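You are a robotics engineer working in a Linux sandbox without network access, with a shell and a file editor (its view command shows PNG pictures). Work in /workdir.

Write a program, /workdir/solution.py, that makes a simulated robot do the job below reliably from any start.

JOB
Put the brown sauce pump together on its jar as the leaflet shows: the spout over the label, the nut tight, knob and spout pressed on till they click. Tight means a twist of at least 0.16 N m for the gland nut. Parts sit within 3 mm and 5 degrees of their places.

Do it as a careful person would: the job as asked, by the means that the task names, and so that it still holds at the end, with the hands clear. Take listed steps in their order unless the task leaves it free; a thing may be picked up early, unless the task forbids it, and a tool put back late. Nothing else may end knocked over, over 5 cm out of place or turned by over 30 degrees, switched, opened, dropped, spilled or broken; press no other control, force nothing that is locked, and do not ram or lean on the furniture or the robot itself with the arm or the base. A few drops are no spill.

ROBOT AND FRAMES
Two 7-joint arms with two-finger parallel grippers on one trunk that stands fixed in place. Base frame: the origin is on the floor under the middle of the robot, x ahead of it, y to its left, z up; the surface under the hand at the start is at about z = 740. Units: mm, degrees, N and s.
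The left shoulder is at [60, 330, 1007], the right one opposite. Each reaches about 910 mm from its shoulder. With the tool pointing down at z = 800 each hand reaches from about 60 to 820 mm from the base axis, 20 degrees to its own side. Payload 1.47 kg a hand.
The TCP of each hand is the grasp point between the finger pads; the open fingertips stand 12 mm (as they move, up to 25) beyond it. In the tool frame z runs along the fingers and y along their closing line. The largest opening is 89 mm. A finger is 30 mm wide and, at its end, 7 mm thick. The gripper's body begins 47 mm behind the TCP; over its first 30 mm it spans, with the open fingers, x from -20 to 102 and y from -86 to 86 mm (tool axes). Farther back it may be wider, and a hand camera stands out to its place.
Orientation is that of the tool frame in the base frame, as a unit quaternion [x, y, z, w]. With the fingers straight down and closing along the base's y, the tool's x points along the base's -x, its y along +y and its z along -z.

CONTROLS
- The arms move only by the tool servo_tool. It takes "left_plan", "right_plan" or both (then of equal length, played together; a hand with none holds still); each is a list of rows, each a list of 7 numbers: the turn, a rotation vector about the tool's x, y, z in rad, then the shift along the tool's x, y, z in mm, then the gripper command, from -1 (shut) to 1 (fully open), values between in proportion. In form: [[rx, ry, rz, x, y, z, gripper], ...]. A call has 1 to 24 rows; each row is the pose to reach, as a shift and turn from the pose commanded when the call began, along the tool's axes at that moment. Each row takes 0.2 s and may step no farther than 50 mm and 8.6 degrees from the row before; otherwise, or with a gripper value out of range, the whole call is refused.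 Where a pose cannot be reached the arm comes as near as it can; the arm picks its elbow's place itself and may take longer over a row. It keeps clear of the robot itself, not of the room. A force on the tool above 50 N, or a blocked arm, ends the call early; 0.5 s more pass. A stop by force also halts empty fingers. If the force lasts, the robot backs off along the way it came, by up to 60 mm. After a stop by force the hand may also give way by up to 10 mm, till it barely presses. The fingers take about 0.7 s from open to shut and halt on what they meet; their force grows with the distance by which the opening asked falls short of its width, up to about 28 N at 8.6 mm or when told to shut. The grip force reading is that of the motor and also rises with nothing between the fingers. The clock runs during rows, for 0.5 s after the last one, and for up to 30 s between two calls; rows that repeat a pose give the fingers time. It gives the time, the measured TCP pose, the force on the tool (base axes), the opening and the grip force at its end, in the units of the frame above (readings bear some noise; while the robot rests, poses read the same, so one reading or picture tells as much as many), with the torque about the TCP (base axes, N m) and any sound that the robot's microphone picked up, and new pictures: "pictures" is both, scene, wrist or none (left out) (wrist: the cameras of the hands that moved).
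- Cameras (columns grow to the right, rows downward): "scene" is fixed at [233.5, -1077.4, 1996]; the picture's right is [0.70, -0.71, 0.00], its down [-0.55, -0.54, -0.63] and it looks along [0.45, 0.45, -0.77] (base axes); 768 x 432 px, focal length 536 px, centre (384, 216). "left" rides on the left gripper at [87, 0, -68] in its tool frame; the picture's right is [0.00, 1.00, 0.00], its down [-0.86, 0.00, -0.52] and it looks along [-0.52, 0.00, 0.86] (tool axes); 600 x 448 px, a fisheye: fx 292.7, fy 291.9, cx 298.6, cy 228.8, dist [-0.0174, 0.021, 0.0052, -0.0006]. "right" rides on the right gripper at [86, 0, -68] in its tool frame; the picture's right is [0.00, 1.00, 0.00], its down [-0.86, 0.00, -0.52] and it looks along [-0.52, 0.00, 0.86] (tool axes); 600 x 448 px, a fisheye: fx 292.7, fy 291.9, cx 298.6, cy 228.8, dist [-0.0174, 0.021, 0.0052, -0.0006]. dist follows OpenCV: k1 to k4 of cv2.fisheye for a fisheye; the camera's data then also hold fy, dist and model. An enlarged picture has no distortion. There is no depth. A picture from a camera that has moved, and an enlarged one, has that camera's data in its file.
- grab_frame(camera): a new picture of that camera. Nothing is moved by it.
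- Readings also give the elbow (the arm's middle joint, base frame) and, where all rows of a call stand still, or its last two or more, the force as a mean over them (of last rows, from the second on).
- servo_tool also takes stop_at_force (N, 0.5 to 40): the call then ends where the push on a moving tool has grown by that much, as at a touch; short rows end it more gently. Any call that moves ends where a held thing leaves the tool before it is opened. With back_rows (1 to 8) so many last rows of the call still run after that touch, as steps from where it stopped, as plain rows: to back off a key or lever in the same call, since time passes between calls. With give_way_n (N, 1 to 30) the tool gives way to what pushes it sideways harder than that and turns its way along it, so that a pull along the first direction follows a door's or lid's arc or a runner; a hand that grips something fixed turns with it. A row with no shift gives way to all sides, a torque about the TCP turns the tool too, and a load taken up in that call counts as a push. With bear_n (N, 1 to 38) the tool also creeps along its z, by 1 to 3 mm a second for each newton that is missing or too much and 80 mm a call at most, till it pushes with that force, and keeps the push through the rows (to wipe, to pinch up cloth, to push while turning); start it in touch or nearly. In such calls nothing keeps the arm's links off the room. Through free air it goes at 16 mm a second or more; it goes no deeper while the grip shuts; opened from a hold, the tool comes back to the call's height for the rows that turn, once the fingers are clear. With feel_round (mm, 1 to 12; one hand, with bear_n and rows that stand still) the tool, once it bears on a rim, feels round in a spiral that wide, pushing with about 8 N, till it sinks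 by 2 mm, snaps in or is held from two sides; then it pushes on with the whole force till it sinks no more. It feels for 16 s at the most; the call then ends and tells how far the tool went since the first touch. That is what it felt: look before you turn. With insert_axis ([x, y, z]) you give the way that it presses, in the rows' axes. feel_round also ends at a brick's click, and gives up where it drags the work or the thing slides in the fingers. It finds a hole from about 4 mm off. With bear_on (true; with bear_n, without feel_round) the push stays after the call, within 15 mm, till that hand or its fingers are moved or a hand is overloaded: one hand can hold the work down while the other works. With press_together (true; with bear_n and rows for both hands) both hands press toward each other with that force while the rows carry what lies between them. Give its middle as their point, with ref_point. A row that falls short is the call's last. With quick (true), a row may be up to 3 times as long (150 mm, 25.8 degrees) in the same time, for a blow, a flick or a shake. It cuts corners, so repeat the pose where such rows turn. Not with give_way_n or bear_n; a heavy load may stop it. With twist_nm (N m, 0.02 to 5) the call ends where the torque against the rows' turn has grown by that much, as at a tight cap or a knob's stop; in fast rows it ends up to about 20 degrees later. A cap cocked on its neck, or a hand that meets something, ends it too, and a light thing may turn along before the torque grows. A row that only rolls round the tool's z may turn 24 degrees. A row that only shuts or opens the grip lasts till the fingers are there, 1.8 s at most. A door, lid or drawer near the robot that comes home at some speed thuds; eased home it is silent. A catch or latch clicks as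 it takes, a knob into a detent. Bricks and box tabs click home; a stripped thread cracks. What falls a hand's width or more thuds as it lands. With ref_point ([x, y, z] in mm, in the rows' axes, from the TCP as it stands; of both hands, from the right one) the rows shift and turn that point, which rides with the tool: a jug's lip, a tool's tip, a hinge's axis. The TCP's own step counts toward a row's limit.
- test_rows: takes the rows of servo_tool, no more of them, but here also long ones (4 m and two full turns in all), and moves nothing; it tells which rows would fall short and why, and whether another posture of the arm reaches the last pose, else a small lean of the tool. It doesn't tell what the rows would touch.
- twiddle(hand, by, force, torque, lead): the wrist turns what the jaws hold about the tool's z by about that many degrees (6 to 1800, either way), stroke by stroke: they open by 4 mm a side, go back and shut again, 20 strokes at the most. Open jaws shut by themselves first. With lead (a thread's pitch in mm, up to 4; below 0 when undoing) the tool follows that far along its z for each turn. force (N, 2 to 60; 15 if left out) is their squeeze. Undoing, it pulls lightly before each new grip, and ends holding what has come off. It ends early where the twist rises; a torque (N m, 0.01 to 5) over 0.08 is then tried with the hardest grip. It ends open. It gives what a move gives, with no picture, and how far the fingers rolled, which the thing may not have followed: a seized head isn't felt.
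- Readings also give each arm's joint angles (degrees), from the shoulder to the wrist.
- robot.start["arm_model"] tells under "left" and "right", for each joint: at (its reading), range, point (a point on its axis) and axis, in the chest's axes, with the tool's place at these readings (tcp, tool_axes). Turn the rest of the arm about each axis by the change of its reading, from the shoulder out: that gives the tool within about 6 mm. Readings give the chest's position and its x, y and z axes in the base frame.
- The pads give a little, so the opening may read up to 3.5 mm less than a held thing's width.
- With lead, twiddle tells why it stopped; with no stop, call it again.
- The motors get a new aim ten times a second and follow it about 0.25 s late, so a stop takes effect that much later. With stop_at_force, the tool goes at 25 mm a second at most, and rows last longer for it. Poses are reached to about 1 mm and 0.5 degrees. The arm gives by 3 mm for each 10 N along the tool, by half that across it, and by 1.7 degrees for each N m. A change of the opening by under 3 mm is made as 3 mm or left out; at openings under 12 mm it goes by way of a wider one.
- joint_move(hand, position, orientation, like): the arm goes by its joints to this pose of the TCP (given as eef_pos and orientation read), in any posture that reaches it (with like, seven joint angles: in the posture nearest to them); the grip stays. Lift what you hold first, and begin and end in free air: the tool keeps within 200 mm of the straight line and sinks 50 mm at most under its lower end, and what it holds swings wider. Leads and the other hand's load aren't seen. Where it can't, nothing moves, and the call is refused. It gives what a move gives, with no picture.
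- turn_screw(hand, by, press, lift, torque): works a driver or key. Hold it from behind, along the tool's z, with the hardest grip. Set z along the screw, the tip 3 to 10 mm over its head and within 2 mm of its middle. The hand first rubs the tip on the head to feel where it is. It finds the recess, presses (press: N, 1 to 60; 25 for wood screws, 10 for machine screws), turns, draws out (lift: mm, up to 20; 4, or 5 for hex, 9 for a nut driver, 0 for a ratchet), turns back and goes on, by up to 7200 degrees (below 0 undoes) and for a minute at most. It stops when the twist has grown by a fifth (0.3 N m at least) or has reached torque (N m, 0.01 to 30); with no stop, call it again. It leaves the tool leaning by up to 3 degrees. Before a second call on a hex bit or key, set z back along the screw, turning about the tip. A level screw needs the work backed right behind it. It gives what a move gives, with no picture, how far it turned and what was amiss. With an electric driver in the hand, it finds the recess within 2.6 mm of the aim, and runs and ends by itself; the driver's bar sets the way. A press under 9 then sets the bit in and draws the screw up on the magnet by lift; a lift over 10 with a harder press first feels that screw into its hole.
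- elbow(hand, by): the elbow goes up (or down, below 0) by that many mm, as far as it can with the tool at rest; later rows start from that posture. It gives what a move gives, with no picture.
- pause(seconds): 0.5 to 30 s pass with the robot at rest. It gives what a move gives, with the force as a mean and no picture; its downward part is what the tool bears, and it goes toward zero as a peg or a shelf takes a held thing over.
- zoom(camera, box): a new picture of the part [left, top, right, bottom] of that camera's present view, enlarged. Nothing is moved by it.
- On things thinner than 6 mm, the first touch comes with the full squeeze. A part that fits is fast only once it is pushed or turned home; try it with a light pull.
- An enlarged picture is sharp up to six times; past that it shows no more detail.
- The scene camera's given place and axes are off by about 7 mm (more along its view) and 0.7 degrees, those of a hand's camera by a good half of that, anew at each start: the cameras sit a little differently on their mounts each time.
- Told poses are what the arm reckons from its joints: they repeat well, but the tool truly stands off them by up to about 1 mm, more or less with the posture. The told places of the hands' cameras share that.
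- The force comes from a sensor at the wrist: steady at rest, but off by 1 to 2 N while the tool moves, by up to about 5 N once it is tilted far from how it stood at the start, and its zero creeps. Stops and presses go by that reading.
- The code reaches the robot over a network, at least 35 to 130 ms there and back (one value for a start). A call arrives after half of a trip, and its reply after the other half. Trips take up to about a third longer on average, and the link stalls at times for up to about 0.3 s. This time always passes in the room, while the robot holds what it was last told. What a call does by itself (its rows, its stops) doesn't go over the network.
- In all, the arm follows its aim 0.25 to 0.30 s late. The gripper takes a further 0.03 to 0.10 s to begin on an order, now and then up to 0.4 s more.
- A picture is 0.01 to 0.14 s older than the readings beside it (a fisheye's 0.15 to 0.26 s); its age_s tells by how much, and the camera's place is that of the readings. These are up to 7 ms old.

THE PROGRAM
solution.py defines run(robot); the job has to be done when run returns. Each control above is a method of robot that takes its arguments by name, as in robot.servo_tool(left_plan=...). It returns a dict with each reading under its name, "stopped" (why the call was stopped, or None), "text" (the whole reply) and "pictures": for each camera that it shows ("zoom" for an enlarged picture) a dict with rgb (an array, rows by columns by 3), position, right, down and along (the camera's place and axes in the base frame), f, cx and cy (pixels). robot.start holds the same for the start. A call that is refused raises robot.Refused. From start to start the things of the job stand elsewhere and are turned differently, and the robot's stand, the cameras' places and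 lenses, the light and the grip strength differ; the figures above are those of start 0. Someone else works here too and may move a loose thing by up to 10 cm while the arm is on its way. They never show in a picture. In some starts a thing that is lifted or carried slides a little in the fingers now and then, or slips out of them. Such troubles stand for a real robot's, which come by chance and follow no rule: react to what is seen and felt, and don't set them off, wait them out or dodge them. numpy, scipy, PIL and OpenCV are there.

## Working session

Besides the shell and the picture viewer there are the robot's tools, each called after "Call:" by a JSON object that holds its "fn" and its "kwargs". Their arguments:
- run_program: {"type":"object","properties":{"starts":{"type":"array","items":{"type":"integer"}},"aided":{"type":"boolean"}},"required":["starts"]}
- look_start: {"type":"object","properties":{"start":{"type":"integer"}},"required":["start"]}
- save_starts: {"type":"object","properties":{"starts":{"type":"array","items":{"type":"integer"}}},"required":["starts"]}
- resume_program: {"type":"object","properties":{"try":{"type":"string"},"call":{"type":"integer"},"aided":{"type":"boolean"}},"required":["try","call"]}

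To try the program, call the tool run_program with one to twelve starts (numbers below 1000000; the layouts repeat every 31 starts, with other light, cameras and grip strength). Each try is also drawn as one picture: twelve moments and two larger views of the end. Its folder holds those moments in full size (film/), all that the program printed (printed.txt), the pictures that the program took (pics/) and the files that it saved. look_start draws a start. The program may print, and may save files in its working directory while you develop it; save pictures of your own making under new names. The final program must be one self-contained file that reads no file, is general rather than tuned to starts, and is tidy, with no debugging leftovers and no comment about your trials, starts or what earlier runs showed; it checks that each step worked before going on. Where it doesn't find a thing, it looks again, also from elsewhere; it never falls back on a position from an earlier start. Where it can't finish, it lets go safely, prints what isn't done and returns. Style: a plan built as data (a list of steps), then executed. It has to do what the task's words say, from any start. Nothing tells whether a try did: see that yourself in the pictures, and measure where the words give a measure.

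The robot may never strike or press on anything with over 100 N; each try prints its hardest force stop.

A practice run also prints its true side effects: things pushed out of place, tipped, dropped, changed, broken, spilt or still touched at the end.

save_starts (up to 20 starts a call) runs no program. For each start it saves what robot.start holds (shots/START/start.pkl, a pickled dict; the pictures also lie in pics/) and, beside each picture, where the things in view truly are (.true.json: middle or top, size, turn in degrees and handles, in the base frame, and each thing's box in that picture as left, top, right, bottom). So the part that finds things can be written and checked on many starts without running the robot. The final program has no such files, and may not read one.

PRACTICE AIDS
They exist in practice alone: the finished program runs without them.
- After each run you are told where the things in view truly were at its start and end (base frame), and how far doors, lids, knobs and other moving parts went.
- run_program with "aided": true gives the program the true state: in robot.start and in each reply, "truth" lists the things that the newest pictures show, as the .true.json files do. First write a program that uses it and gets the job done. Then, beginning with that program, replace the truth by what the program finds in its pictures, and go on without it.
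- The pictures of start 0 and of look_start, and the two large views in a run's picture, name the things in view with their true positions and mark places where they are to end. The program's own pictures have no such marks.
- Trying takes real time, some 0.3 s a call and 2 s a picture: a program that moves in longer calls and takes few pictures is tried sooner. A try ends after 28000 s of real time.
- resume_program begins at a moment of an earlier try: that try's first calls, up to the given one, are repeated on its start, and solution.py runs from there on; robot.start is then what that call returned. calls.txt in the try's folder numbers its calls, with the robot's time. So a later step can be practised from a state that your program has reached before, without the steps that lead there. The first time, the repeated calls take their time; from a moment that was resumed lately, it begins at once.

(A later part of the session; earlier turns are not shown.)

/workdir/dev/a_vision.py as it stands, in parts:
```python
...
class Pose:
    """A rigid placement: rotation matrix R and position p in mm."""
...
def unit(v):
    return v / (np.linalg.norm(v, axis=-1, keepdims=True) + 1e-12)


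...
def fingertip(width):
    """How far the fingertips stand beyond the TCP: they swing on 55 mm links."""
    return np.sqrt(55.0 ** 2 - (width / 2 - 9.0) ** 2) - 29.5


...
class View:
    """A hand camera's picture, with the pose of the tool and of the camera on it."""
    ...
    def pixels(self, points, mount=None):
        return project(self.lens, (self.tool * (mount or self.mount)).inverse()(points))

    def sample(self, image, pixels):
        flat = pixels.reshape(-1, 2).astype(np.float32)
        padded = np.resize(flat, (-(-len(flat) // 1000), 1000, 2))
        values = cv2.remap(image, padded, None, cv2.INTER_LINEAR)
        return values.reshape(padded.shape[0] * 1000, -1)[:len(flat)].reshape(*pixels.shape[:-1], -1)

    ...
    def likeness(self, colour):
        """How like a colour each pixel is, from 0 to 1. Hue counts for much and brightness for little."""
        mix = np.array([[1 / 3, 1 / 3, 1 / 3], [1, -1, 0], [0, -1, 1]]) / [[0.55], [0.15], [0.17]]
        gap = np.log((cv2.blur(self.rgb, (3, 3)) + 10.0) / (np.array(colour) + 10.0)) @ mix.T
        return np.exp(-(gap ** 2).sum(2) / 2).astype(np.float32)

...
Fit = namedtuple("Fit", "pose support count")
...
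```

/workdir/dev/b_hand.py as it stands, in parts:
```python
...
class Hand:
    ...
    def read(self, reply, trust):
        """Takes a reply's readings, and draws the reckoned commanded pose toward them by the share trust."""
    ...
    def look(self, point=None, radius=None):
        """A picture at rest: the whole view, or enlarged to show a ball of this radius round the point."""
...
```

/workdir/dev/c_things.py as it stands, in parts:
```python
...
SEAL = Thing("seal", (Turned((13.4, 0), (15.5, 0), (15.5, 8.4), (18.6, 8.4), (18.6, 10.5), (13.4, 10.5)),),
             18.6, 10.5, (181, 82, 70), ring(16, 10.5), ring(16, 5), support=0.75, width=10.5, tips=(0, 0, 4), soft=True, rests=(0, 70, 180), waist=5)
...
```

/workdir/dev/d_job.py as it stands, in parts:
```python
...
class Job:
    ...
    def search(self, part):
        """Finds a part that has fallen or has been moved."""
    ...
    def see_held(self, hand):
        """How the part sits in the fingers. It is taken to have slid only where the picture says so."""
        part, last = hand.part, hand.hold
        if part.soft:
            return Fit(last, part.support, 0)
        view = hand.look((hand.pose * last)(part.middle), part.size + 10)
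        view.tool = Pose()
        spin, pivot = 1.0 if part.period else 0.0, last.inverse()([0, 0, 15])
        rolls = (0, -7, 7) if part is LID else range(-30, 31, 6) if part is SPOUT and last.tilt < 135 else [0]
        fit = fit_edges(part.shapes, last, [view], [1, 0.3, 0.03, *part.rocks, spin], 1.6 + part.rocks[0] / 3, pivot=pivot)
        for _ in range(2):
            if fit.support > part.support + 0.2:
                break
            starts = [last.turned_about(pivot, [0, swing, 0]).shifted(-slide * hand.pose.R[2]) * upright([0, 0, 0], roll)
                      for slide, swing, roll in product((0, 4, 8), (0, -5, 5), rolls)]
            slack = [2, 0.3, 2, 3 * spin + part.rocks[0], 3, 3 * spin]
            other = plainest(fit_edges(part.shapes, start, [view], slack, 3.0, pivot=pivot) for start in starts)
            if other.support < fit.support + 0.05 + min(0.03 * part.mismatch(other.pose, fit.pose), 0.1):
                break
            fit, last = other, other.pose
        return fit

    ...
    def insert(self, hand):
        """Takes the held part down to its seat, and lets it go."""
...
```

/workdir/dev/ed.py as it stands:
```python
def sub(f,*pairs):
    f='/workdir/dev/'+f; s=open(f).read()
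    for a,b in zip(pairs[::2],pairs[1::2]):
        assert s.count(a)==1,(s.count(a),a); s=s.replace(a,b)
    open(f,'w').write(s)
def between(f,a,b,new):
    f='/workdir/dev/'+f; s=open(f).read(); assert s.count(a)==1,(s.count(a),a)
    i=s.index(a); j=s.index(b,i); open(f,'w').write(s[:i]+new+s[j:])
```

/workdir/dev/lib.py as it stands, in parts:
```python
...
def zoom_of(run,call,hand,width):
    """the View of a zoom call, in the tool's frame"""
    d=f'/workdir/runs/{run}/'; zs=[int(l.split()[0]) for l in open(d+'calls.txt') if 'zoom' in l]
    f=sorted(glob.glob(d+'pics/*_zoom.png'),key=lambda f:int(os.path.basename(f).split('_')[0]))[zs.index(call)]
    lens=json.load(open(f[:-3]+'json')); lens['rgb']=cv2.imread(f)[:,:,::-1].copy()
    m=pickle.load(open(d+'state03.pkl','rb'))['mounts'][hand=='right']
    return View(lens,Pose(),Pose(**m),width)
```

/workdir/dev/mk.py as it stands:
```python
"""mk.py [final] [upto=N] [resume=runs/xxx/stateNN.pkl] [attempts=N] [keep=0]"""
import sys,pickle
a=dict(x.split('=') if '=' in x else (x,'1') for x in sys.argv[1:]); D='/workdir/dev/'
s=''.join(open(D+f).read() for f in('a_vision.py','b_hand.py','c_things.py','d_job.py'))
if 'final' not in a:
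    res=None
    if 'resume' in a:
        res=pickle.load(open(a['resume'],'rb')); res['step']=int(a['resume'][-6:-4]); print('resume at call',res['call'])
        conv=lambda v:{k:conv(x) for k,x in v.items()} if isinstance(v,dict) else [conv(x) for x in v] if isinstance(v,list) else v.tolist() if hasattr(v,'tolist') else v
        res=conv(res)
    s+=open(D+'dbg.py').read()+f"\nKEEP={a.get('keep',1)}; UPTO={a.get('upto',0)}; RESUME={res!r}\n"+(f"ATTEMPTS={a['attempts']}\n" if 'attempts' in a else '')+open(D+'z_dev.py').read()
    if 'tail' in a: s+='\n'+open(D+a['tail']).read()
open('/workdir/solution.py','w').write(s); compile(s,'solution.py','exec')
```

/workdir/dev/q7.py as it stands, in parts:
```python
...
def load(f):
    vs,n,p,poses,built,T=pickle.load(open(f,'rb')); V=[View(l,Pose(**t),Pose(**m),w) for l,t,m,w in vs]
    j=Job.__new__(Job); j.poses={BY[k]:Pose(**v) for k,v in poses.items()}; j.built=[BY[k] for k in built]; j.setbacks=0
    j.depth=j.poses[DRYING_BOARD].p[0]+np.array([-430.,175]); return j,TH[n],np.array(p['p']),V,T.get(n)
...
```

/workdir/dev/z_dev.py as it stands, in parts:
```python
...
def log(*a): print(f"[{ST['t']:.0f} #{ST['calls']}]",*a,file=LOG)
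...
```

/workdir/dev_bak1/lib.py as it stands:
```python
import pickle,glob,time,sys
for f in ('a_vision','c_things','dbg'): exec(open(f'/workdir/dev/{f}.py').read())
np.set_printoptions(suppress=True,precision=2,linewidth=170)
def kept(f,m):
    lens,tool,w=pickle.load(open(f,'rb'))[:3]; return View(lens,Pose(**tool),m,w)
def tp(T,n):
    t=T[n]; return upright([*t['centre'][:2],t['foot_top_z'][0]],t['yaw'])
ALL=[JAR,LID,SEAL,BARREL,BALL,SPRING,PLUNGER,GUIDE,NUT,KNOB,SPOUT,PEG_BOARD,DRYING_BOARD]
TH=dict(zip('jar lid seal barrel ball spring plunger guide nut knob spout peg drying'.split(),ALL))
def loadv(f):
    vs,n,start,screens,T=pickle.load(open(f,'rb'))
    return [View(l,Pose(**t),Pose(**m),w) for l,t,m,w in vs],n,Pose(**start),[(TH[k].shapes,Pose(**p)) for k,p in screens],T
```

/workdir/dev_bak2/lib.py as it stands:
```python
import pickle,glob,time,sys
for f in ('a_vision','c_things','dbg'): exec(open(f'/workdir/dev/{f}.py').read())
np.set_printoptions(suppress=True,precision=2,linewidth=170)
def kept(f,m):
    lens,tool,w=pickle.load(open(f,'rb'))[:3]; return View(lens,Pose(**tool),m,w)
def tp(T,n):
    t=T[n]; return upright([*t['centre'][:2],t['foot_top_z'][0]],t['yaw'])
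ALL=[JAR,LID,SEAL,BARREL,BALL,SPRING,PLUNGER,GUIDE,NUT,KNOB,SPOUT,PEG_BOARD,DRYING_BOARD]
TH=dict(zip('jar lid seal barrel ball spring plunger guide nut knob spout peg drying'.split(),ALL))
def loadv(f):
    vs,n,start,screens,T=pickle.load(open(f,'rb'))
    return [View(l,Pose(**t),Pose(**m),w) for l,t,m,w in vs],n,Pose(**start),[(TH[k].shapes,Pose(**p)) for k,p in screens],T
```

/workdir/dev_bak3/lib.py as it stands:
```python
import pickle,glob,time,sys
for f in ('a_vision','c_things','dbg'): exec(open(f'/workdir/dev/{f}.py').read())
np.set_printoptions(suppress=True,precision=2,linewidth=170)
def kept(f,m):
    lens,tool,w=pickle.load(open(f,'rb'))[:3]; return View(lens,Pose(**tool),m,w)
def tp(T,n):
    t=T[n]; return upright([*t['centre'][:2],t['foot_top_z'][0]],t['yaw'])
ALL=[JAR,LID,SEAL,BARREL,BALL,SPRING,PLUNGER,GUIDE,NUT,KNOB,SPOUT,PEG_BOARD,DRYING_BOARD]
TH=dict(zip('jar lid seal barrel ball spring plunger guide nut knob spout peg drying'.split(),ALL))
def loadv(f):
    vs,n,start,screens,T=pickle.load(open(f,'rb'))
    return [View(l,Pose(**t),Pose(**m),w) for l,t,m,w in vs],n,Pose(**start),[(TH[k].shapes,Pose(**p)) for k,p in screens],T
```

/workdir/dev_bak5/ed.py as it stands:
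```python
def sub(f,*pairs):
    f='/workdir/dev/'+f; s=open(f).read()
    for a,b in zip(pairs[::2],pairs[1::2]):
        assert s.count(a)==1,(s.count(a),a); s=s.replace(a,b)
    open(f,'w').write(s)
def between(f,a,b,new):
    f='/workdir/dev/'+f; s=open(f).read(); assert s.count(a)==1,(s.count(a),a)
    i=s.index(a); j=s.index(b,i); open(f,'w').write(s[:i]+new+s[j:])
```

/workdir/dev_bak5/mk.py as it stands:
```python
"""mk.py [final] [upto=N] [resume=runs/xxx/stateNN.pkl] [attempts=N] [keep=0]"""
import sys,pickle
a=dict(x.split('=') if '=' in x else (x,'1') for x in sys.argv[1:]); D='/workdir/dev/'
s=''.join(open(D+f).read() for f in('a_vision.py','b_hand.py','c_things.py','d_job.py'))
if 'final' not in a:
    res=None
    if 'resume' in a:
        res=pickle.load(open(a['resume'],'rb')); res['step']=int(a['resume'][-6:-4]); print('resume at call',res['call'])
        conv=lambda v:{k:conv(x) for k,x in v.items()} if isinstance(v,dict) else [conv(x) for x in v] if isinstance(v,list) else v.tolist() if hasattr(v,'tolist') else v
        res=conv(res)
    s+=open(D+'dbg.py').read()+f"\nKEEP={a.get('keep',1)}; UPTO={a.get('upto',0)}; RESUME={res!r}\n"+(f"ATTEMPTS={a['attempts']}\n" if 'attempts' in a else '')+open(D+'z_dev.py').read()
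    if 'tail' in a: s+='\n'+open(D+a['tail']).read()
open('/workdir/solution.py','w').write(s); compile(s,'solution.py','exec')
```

View /tmp/m.jpg

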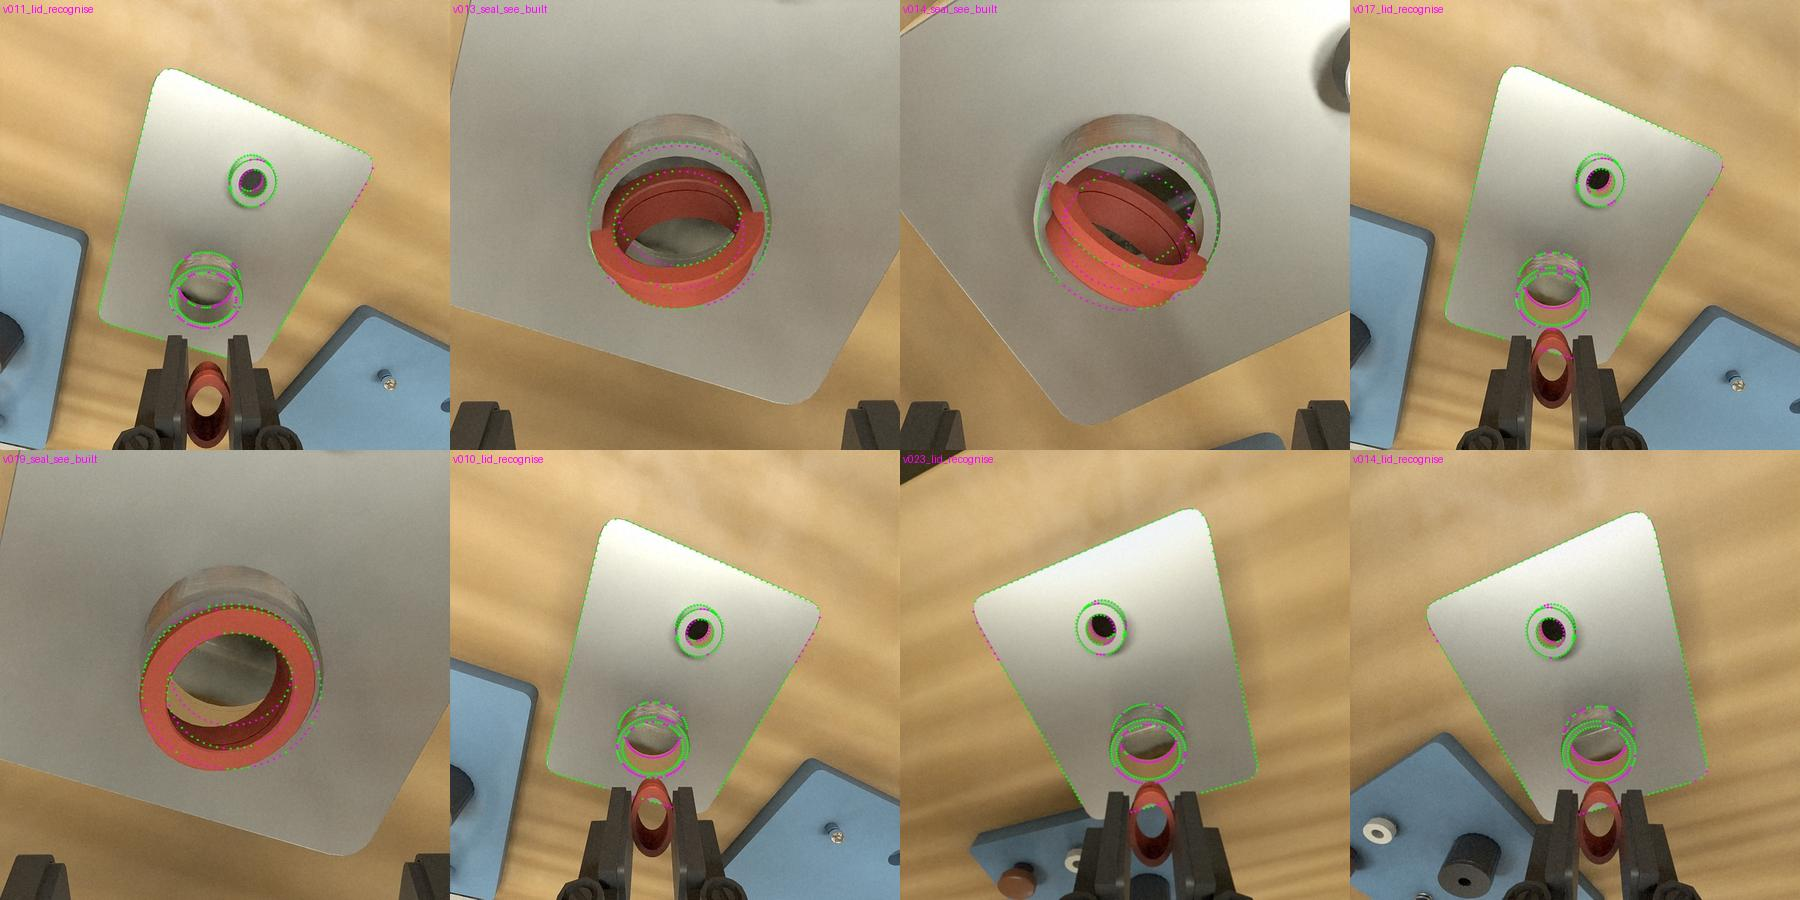

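```bash
cd /workdir && cat > /tmp/q.py <<'E'
exec(open('/workdir/dev/lib.py').read())
import re
for d in sorted(glob.glob('/workdir/runs/04[36]_*'))+sorted(glob.glob('/workdir/runs/05[2-7]_*')):
    held=False
    for f in sorted(glob.glob(d+'/pics/*_zoom.png'),key=lambda f:int(os.path.basename(f).split('_')[0])):
        lens=json.load(open(f[:-3]+'json')); im=cv2.imread(f)[:,:,::-1].copy(); lens['rgb']=im
        # mount relative to itself: ring middle in camera frame
        R=np.array([[0,1,0],[-.856,0,-.517],[-.517,0,.856]]); 
        if lens['f']>1400: continue
        ax=np.stack([lens[k] for k in('right','down','along')],1)
        if not 960<lens['position'][2]<1010: continue
        v=View(lens,Pose(),Pose(),16); L=v.likeness(SEAL.colour)>0.5
        n,lab,st,c=cv2.connectedComponentsWithStats(L.astype(np.uint8))
        if n<2: continue
        k=1+st[1:,4].argmax()
        if st[k,4]<800 or st[k,3]<1.6*st[k,2]: continue
        r,cc=np.nonzero(L); ray=ax@np.array([(cc.mean()-lens['cx'])/lens['f'],(r.mean()-lens['cy'])/lens['f'],1])
        print(d[14:],os.path.basename(f),'px',L.sum(),'main',st[k,4],'angle from down %.1f'%np.degrees(np.arccos(-unit(ray)[2])), 'box',st[k,:4],im.shape[:2])
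E
python3 /tmp/q.py 2>&1 | cut -c1-150 | head -50
```

```text
(no output)
```

```bash
cd /workdir && python3 - <<'E'
import json,glob,os
for f in sorted(glob.glob('runs/057_start6/pics/*_zoom.json'),key=lambda f:int(os.path.basename(f).split('_')[0]))[-42:-22]:
    j=json.load(open(f)); print(os.path.basename(f),[round(x) for x in j['position']],round(j['f']))
E
sed -i "s/960<lens\['position'\]\[2\]<1010/985<lens['position'][2]<1015/; s/lens\['f'\]>1400/lens['f']>2400/; s/st\[k,4\]<800 or st\[k,3\]<1.6\*st\[k,2\]/st[k,4]<300/" /tmp/q.py; python3 /tmp/q.py 2>&1 | cut -c1-150 | grep "057\|046_start10[01]" | head -30
```

```text
407_zoom.json [439, 228, 914] 1196
420_zoom.json [322, 62, 1001] 442
427_zoom.json [341, 262, 913] 1195
431_zoom.json [354, 243, 913] 1196
434_zoom.json [415, 219, 914] 1196
437_zoom.json [438, 228, 914] 1196
470_zoom.json [324, 63, 1003] 440
473_zoom.json [300, 439, 943] 1194
476_zoom.json [322, 429, 944] 1196
479_zoom.json [385, 446, 943] 1194
482_zoom.json [399, 466, 944] 1194
485_zoom.json [295, 456, 913] 1196
488_zoom.json [315, 449, 914] 1196
492_zoom.json [379, 470, 914] 1196
495_zoom.json [391, 490, 914] 1194
516_zoom.json [326, 56, 998] 442
046_start100 272_zoom.png px 748 main 550 angle from down 27.8 box [190 248 233 182] (600, 600)
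046_start100 275_zoom.png px 700 main 345 angle from down 27.4 box [187 242 144 173] (600, 600)
046_start101 121_zoom.png px 599 main 599 angle from down 51.7 box [125 340  55  54] (600, 600)
046_start101 158_zoom.png px 450 main 440 angle from down 37.9 box [310 455  49  31] (600, 600)
046_start101 160_zoom.png px 7118 main 6745 angle from down 38.0 box [223 489 178 111] (600, 600)
046_start101 177_zoom.png px 5441 main 4378 angle from down 21.2 box [184 205 179 165] (600, 600)
057_start6 529_zoom.png px 870 main 348 angle from down 26.5 box [240 238 105  28] (600, 600)
057_start6 532_zoom.png px 1865 main 850 angle from down 24.6 box [272 262  53  44] (600, 600)
```

```bash
cd /workdir && cat > /tmp/q.py <<'E'
exec(open('/workdir/dev/lib.py').read())
import re
ims=[]
def meas(v,name):
    mid=np.array([0,0,fingertip(16.5)+4-5.25]); px=v.pixels(mid); sc=np.linalg.norm(mid-v.eye)/v.lens['f']
    L=v.likeness(SEAL.colour); out=[]
    for th in (0.1,0.25):
        r,c=np.nonzero(L>th); k=np.abs(c-px[0])*sc<8; k&=np.abs(r-px[1])*sc<35
        out.append('n %4.0f mm2 med %5.1f mean %5.1f lo %5.1f'%(k.sum()*sc*sc,*(((f(r[k])-px[1])*sc if k.any() else 99) for f in(np.median,np.mean,lambda a:np.percentile(a,3)))))
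    print(name,' | '.join(out)); y=int(px[1]); x=int(px[0])
    crop=lambda a:a[-200:,max(x-60,0):x+60]
    ims.append(np.vstack([crop(v.rgb),crop(np.dstack([(L*255).astype(np.uint8)]*3))]))
for d in sorted(glob.glob('/workdir/runs/04[36]_*')):
    t=open(d+'/log.txt').read(); m=re.search(r'close_on (\w+) seal.*?#(\d+)\]    v\d+ recognise lid',t,re.S)
    if m:
        try: meas(zoom_of(d[14:],int(m[2]),m[1],16.5),d[14:])
        except Exception as e: print(d,e)
m=Pose(**pickle.load(open('/workdir/runs/054_start6/state03.pkl','rb'))['mounts'][0])
for f in ('057_start6/pics/516_zoom','057_start6/pics/513_zoom'):
    if os.path.exists('/workdir/runs/'+f+'.png'):
        lens=json.load(open('/workdir/runs/'+f+'.json')); lens['rgb']=cv2.imread('/workdir/runs/'+f+'.png')[:,:,::-1].copy()
        meas(View(lens,Pose(),m,16.5),f)
cv2.imwrite('/tmp/m.jpg',np.hstack(ims[-14:])[:,:,::-1])
E
python3 /tmp/q.py
```

```text
043_start43 n  121 mm2 med  -6.9 mean  -5.5 lo -14.4 | n   84 mm2 med  -7.5 mean  -7.1 lo -13.5
043_start64 n  154 mm2 med  -6.1 mean  -3.1 lo -15.0 | n  108 mm2 med  -7.5 mean  -5.9 lo -13.6
043_start77 n  157 mm2 med  -4.6 mean  -1.3 lo -14.2 | n  111 mm2 med  -6.4 mean  -3.7 lo -13.4
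043_start78 n  163 mm2 med  -4.7 mean  -1.4 lo -14.2 | n  114 mm2 med  -6.8 mean  -4.9 lo -13.9
043_start79 n  127 mm2 med  -7.3 mean  -5.7 lo -15.2 | n   96 mm2 med  -7.6 mean  -6.5 lo -13.6
043_start80 n  175 mm2 med  -4.0 mean  -0.8 lo -13.7 | n  131 mm2 med  -5.5 mean  -2.4 lo -12.5
043_start81 n  144 mm2 med  -4.7 mean  -1.3 lo -13.4 | n   93 mm2 med  -6.5 mean  -4.9 lo -13.1
043_start93 n  177 mm2 med  -3.0 mean  -0.3 lo -13.2 | n  137 mm2 med  -4.4 mean  -1.7 lo -12.1
043_start94 n  137 mm2 med  -5.0 mean  -2.3 lo -13.4 | n   92 mm2 med  -6.5 mean  -5.6 lo -11.4
043_start95 n  161 mm2 med  -5.5 mean  -2.3 lo -15.1 | n  116 mm2 med  -6.9 mean  -4.9 lo -14.3
043_start96 n  133 mm2 med  -0.9 mean   2.8 lo  -9.3 | n   79 mm2 med  -2.7 mean  -2.2 lo  -9.9
043_start97 n  171 mm2 med  -3.5 mean  -0.5 lo -13.7 | n  134 mm2 med  -4.7 mean  -1.4 lo -12.8
046_start100 n  119 mm2 med  -6.7 mean  -5.2 lo -14.7 | n   76 mm2 med  -7.3 mean  -7.0 lo -12.7
046_start101 n  140 mm2 med  -5.7 mean  -2.9 lo -14.0 | n   83 mm2 med  -7.5 mean  -7.1 lo -14.0
046_start102 n  160 mm2 med  -4.3 mean  -1.0 lo -13.6 | n  113 mm2 med  -6.2 mean  -3.1 lo -12.7
046_start103 n  153 mm2 med  -7.1 mean  -4.7 lo -14.6 | n  104 mm2 med  -7.1 mean  -6.2 lo -13.7
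046_start104 n  168 mm2 med  -4.6 mean  -1.5 lo -14.5 | n  118 mm2 med  -6.4 mean  -4.7 lo -13.9
046_start105 n  154 mm2 med  -5.4 mean  -2.4 lo -13.6 | n  106 mm2 med  -7.2 mean  -5.9 lo -13.0
046_start106 n  165 mm2 med  -5.7 mean  -2.4 lo -15.0 | n  110 mm2 med  -7.2 mean  -5.6 lo -14.7
046_start43 n  127 mm2 med  -6.9 mean  -5.5 lo -14.7 | n   95 mm2 med  -7.5 mean  -6.7 lo -14.3
046_start80 n  168 mm2 med  -4.8 mean  -1.9 lo -14.8 | n  104 mm2 med  -7.5 mean  -6.4 lo -14.8
046_start96 n  142 mm2 med  -4.8 mean  -1.6 lo -13.3 | n   86 mm2 med  -6.8 mean  -6.0 lo -12.7
046_start98 n  117 mm2 med  -6.5 mean  -4.5 lo -13.9 | n   81 mm2 med  -7.0 mean  -6.7 lo -12.4
046_start99 n  168 mm2 med  -3.4 mean  -0.4 lo -12.5 | n  115 mm2 med  -5.9 mean  -2.9 lo -12.1
057_start6/pics/516_zoom n  122 mm2 med   9.5 mean  13.8 lo   4.0 | n   74 mm2 med   8.3 mean   8.9 lo   4.6
```

View /tmp/m.jpg

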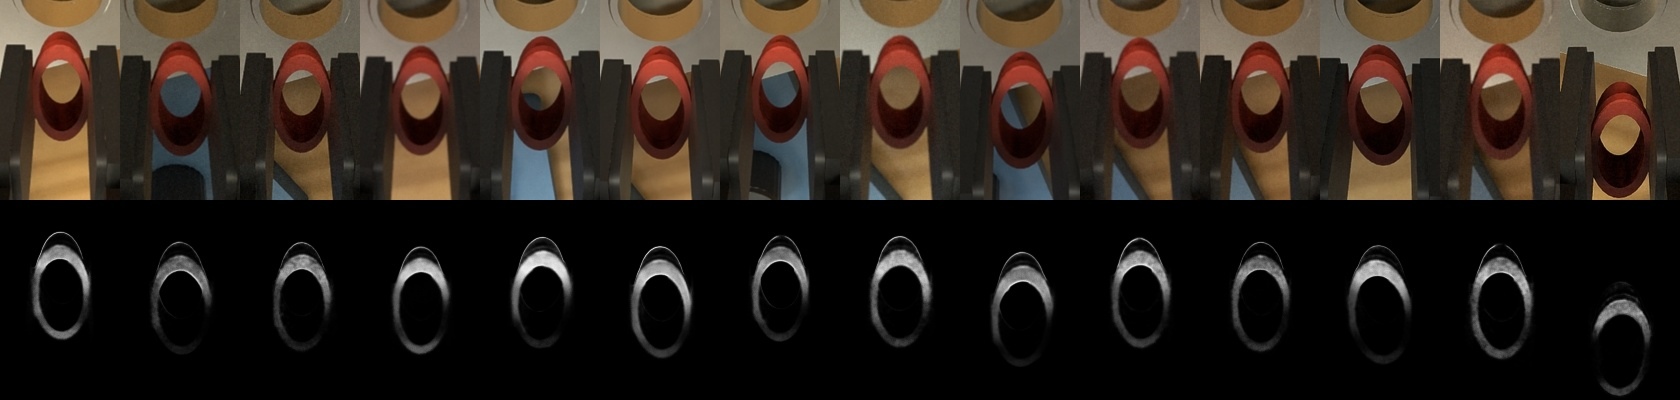

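```bash
cd /workdir && python3 - <<'E'
import sys; sys.path.insert(0,'/workdir/dev')
from ed import *
sub('d_job.py',"""        if part.soft:
            return Fit(last, part.support, 0)
        view = hand.look((hand.pose * last)(part.middle), part.size + 10)
        view.tool = Pose()
""","""        view = hand.look((hand.pose * last)(part.middle), part.size + 10)
        view.tool = Pose()
        if part.soft:  # squeezed out of shape, it is known by the colour of the end that faces the camera
            end = last([0, 0, part.height]) + [[part.radius + x, 0, 0] for x in range(-4, 8)]
            return Fit(last, float(view.sample(view.likeness(part.colour), view.pixels(end)).max() > 0.15), 0)
""")
E
cat >> /tmp/q.py <<'E'
def meas(v,name):
    end=np.array([0,0,fingertip(16.5)+4-10.5])+[[18.6+x,0,0] for x in range(-4,8)]
    print(name[-9:],'%.2f'%v.sample(v.likeness(SEAL.colour),v.pixels(end)).max(),end='; ')
for d in sorted(glob.glob('/workdir/runs/04[236]_*')):
    t=open(d+'/log.txt').read(); mm=re.search(r'close_on (\w+) seal.*?#(\d+)\]    v\d+ recognise lid',t,re.S)
    if mm: meas(zoom_of(d[14:],int(mm[2]),mm[1],16.5),d[14:])
f='057_start6/pics/516_zoom'; lens=json.load(open('/workdir/runs/'+f+'.json')); lens['rgb']=cv2.imread('/workdir/runs/'+f+'.png')[:,:,::-1].copy(); meas(View(lens,Pose(),m,16.5),f)
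E
python3 /tmp/q.py | tail -1; grep -h "close_on.*seal" runs/043_start96/log.txt | cut -c1-150; grep -h "recognise seal" runs/043_start96/log.txt | head -1| cut -c1-150;  grep -h "open_to 0" runs/043_start96/log.txt | sed -n 3,5p | cut -c1-150; python3 dev/mk.py keep=0; rm -rf dev_bak6; cp -r dev dev_bak6
```

```text
2_start15 0.43; 2_start43 0.00; 2_start64 0.00; 2_start69 0.68; 2_start70 0.59; 2_start71 0.56; 2_start72 0.43; 2_start73 0.59; 2_start74 0.90; 2_start75 0.45; 2_start76 0.40; 2_start77 0.76; 3_start43 0.46; 3_start64 0.73; 3_start77 0.77; 3_start78 0.66; 3_start79 0.70; 3_start80 0.72; 3_start81 0.67; 3_start93 0.66; 3_start94 0.60; 3_start95 0.71; 3_start96 0.15; 3_start97 0.74; _start100 0.43; _start101 0.63; _start102 0.77; _start103 0.91; _start104 0.68; _start105 0.46; _start106 0.70; 6_start43 0.50; 6_start80 0.74; 6_start96 0.49; 6_start98 0.76; 6_start99 0.56; /516_zoom 0.00; [455 #353]    close_on right seal w 16.4 yaw -20 lean 0 reach 206 err [0.3 0.5 0.9] F [0.1 0.1 2.7] J [ 158.  -37. -127.  116.  -40.   48. -105.]
[438 #344]    v20 recognise seal sup 0.99 n 195 p [516.1 -92.1 760. ] yaw -92.4 d [ 0.6 -0.1  0. ] [0. 0. 0.] TRUE [516.0, -92.0] z[760.0, 771.0] yaw 
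[399 #318]    open_to 0 -> w 39.6 sq 23.7 p [336.2 217.1 778.4] F [-0.3 -0.3 -0.2]
[455 #353]    open_to 0 -> w 16.4 sq 22.3 p [516.4 -91.6 790.4] F [0.1 0.1 2.7]
[498 #387]    open_to 0 -> w 25.6 sq 23.6 p [467.2 352.2 871.2] F [-0.4  0.3  2.5]
```

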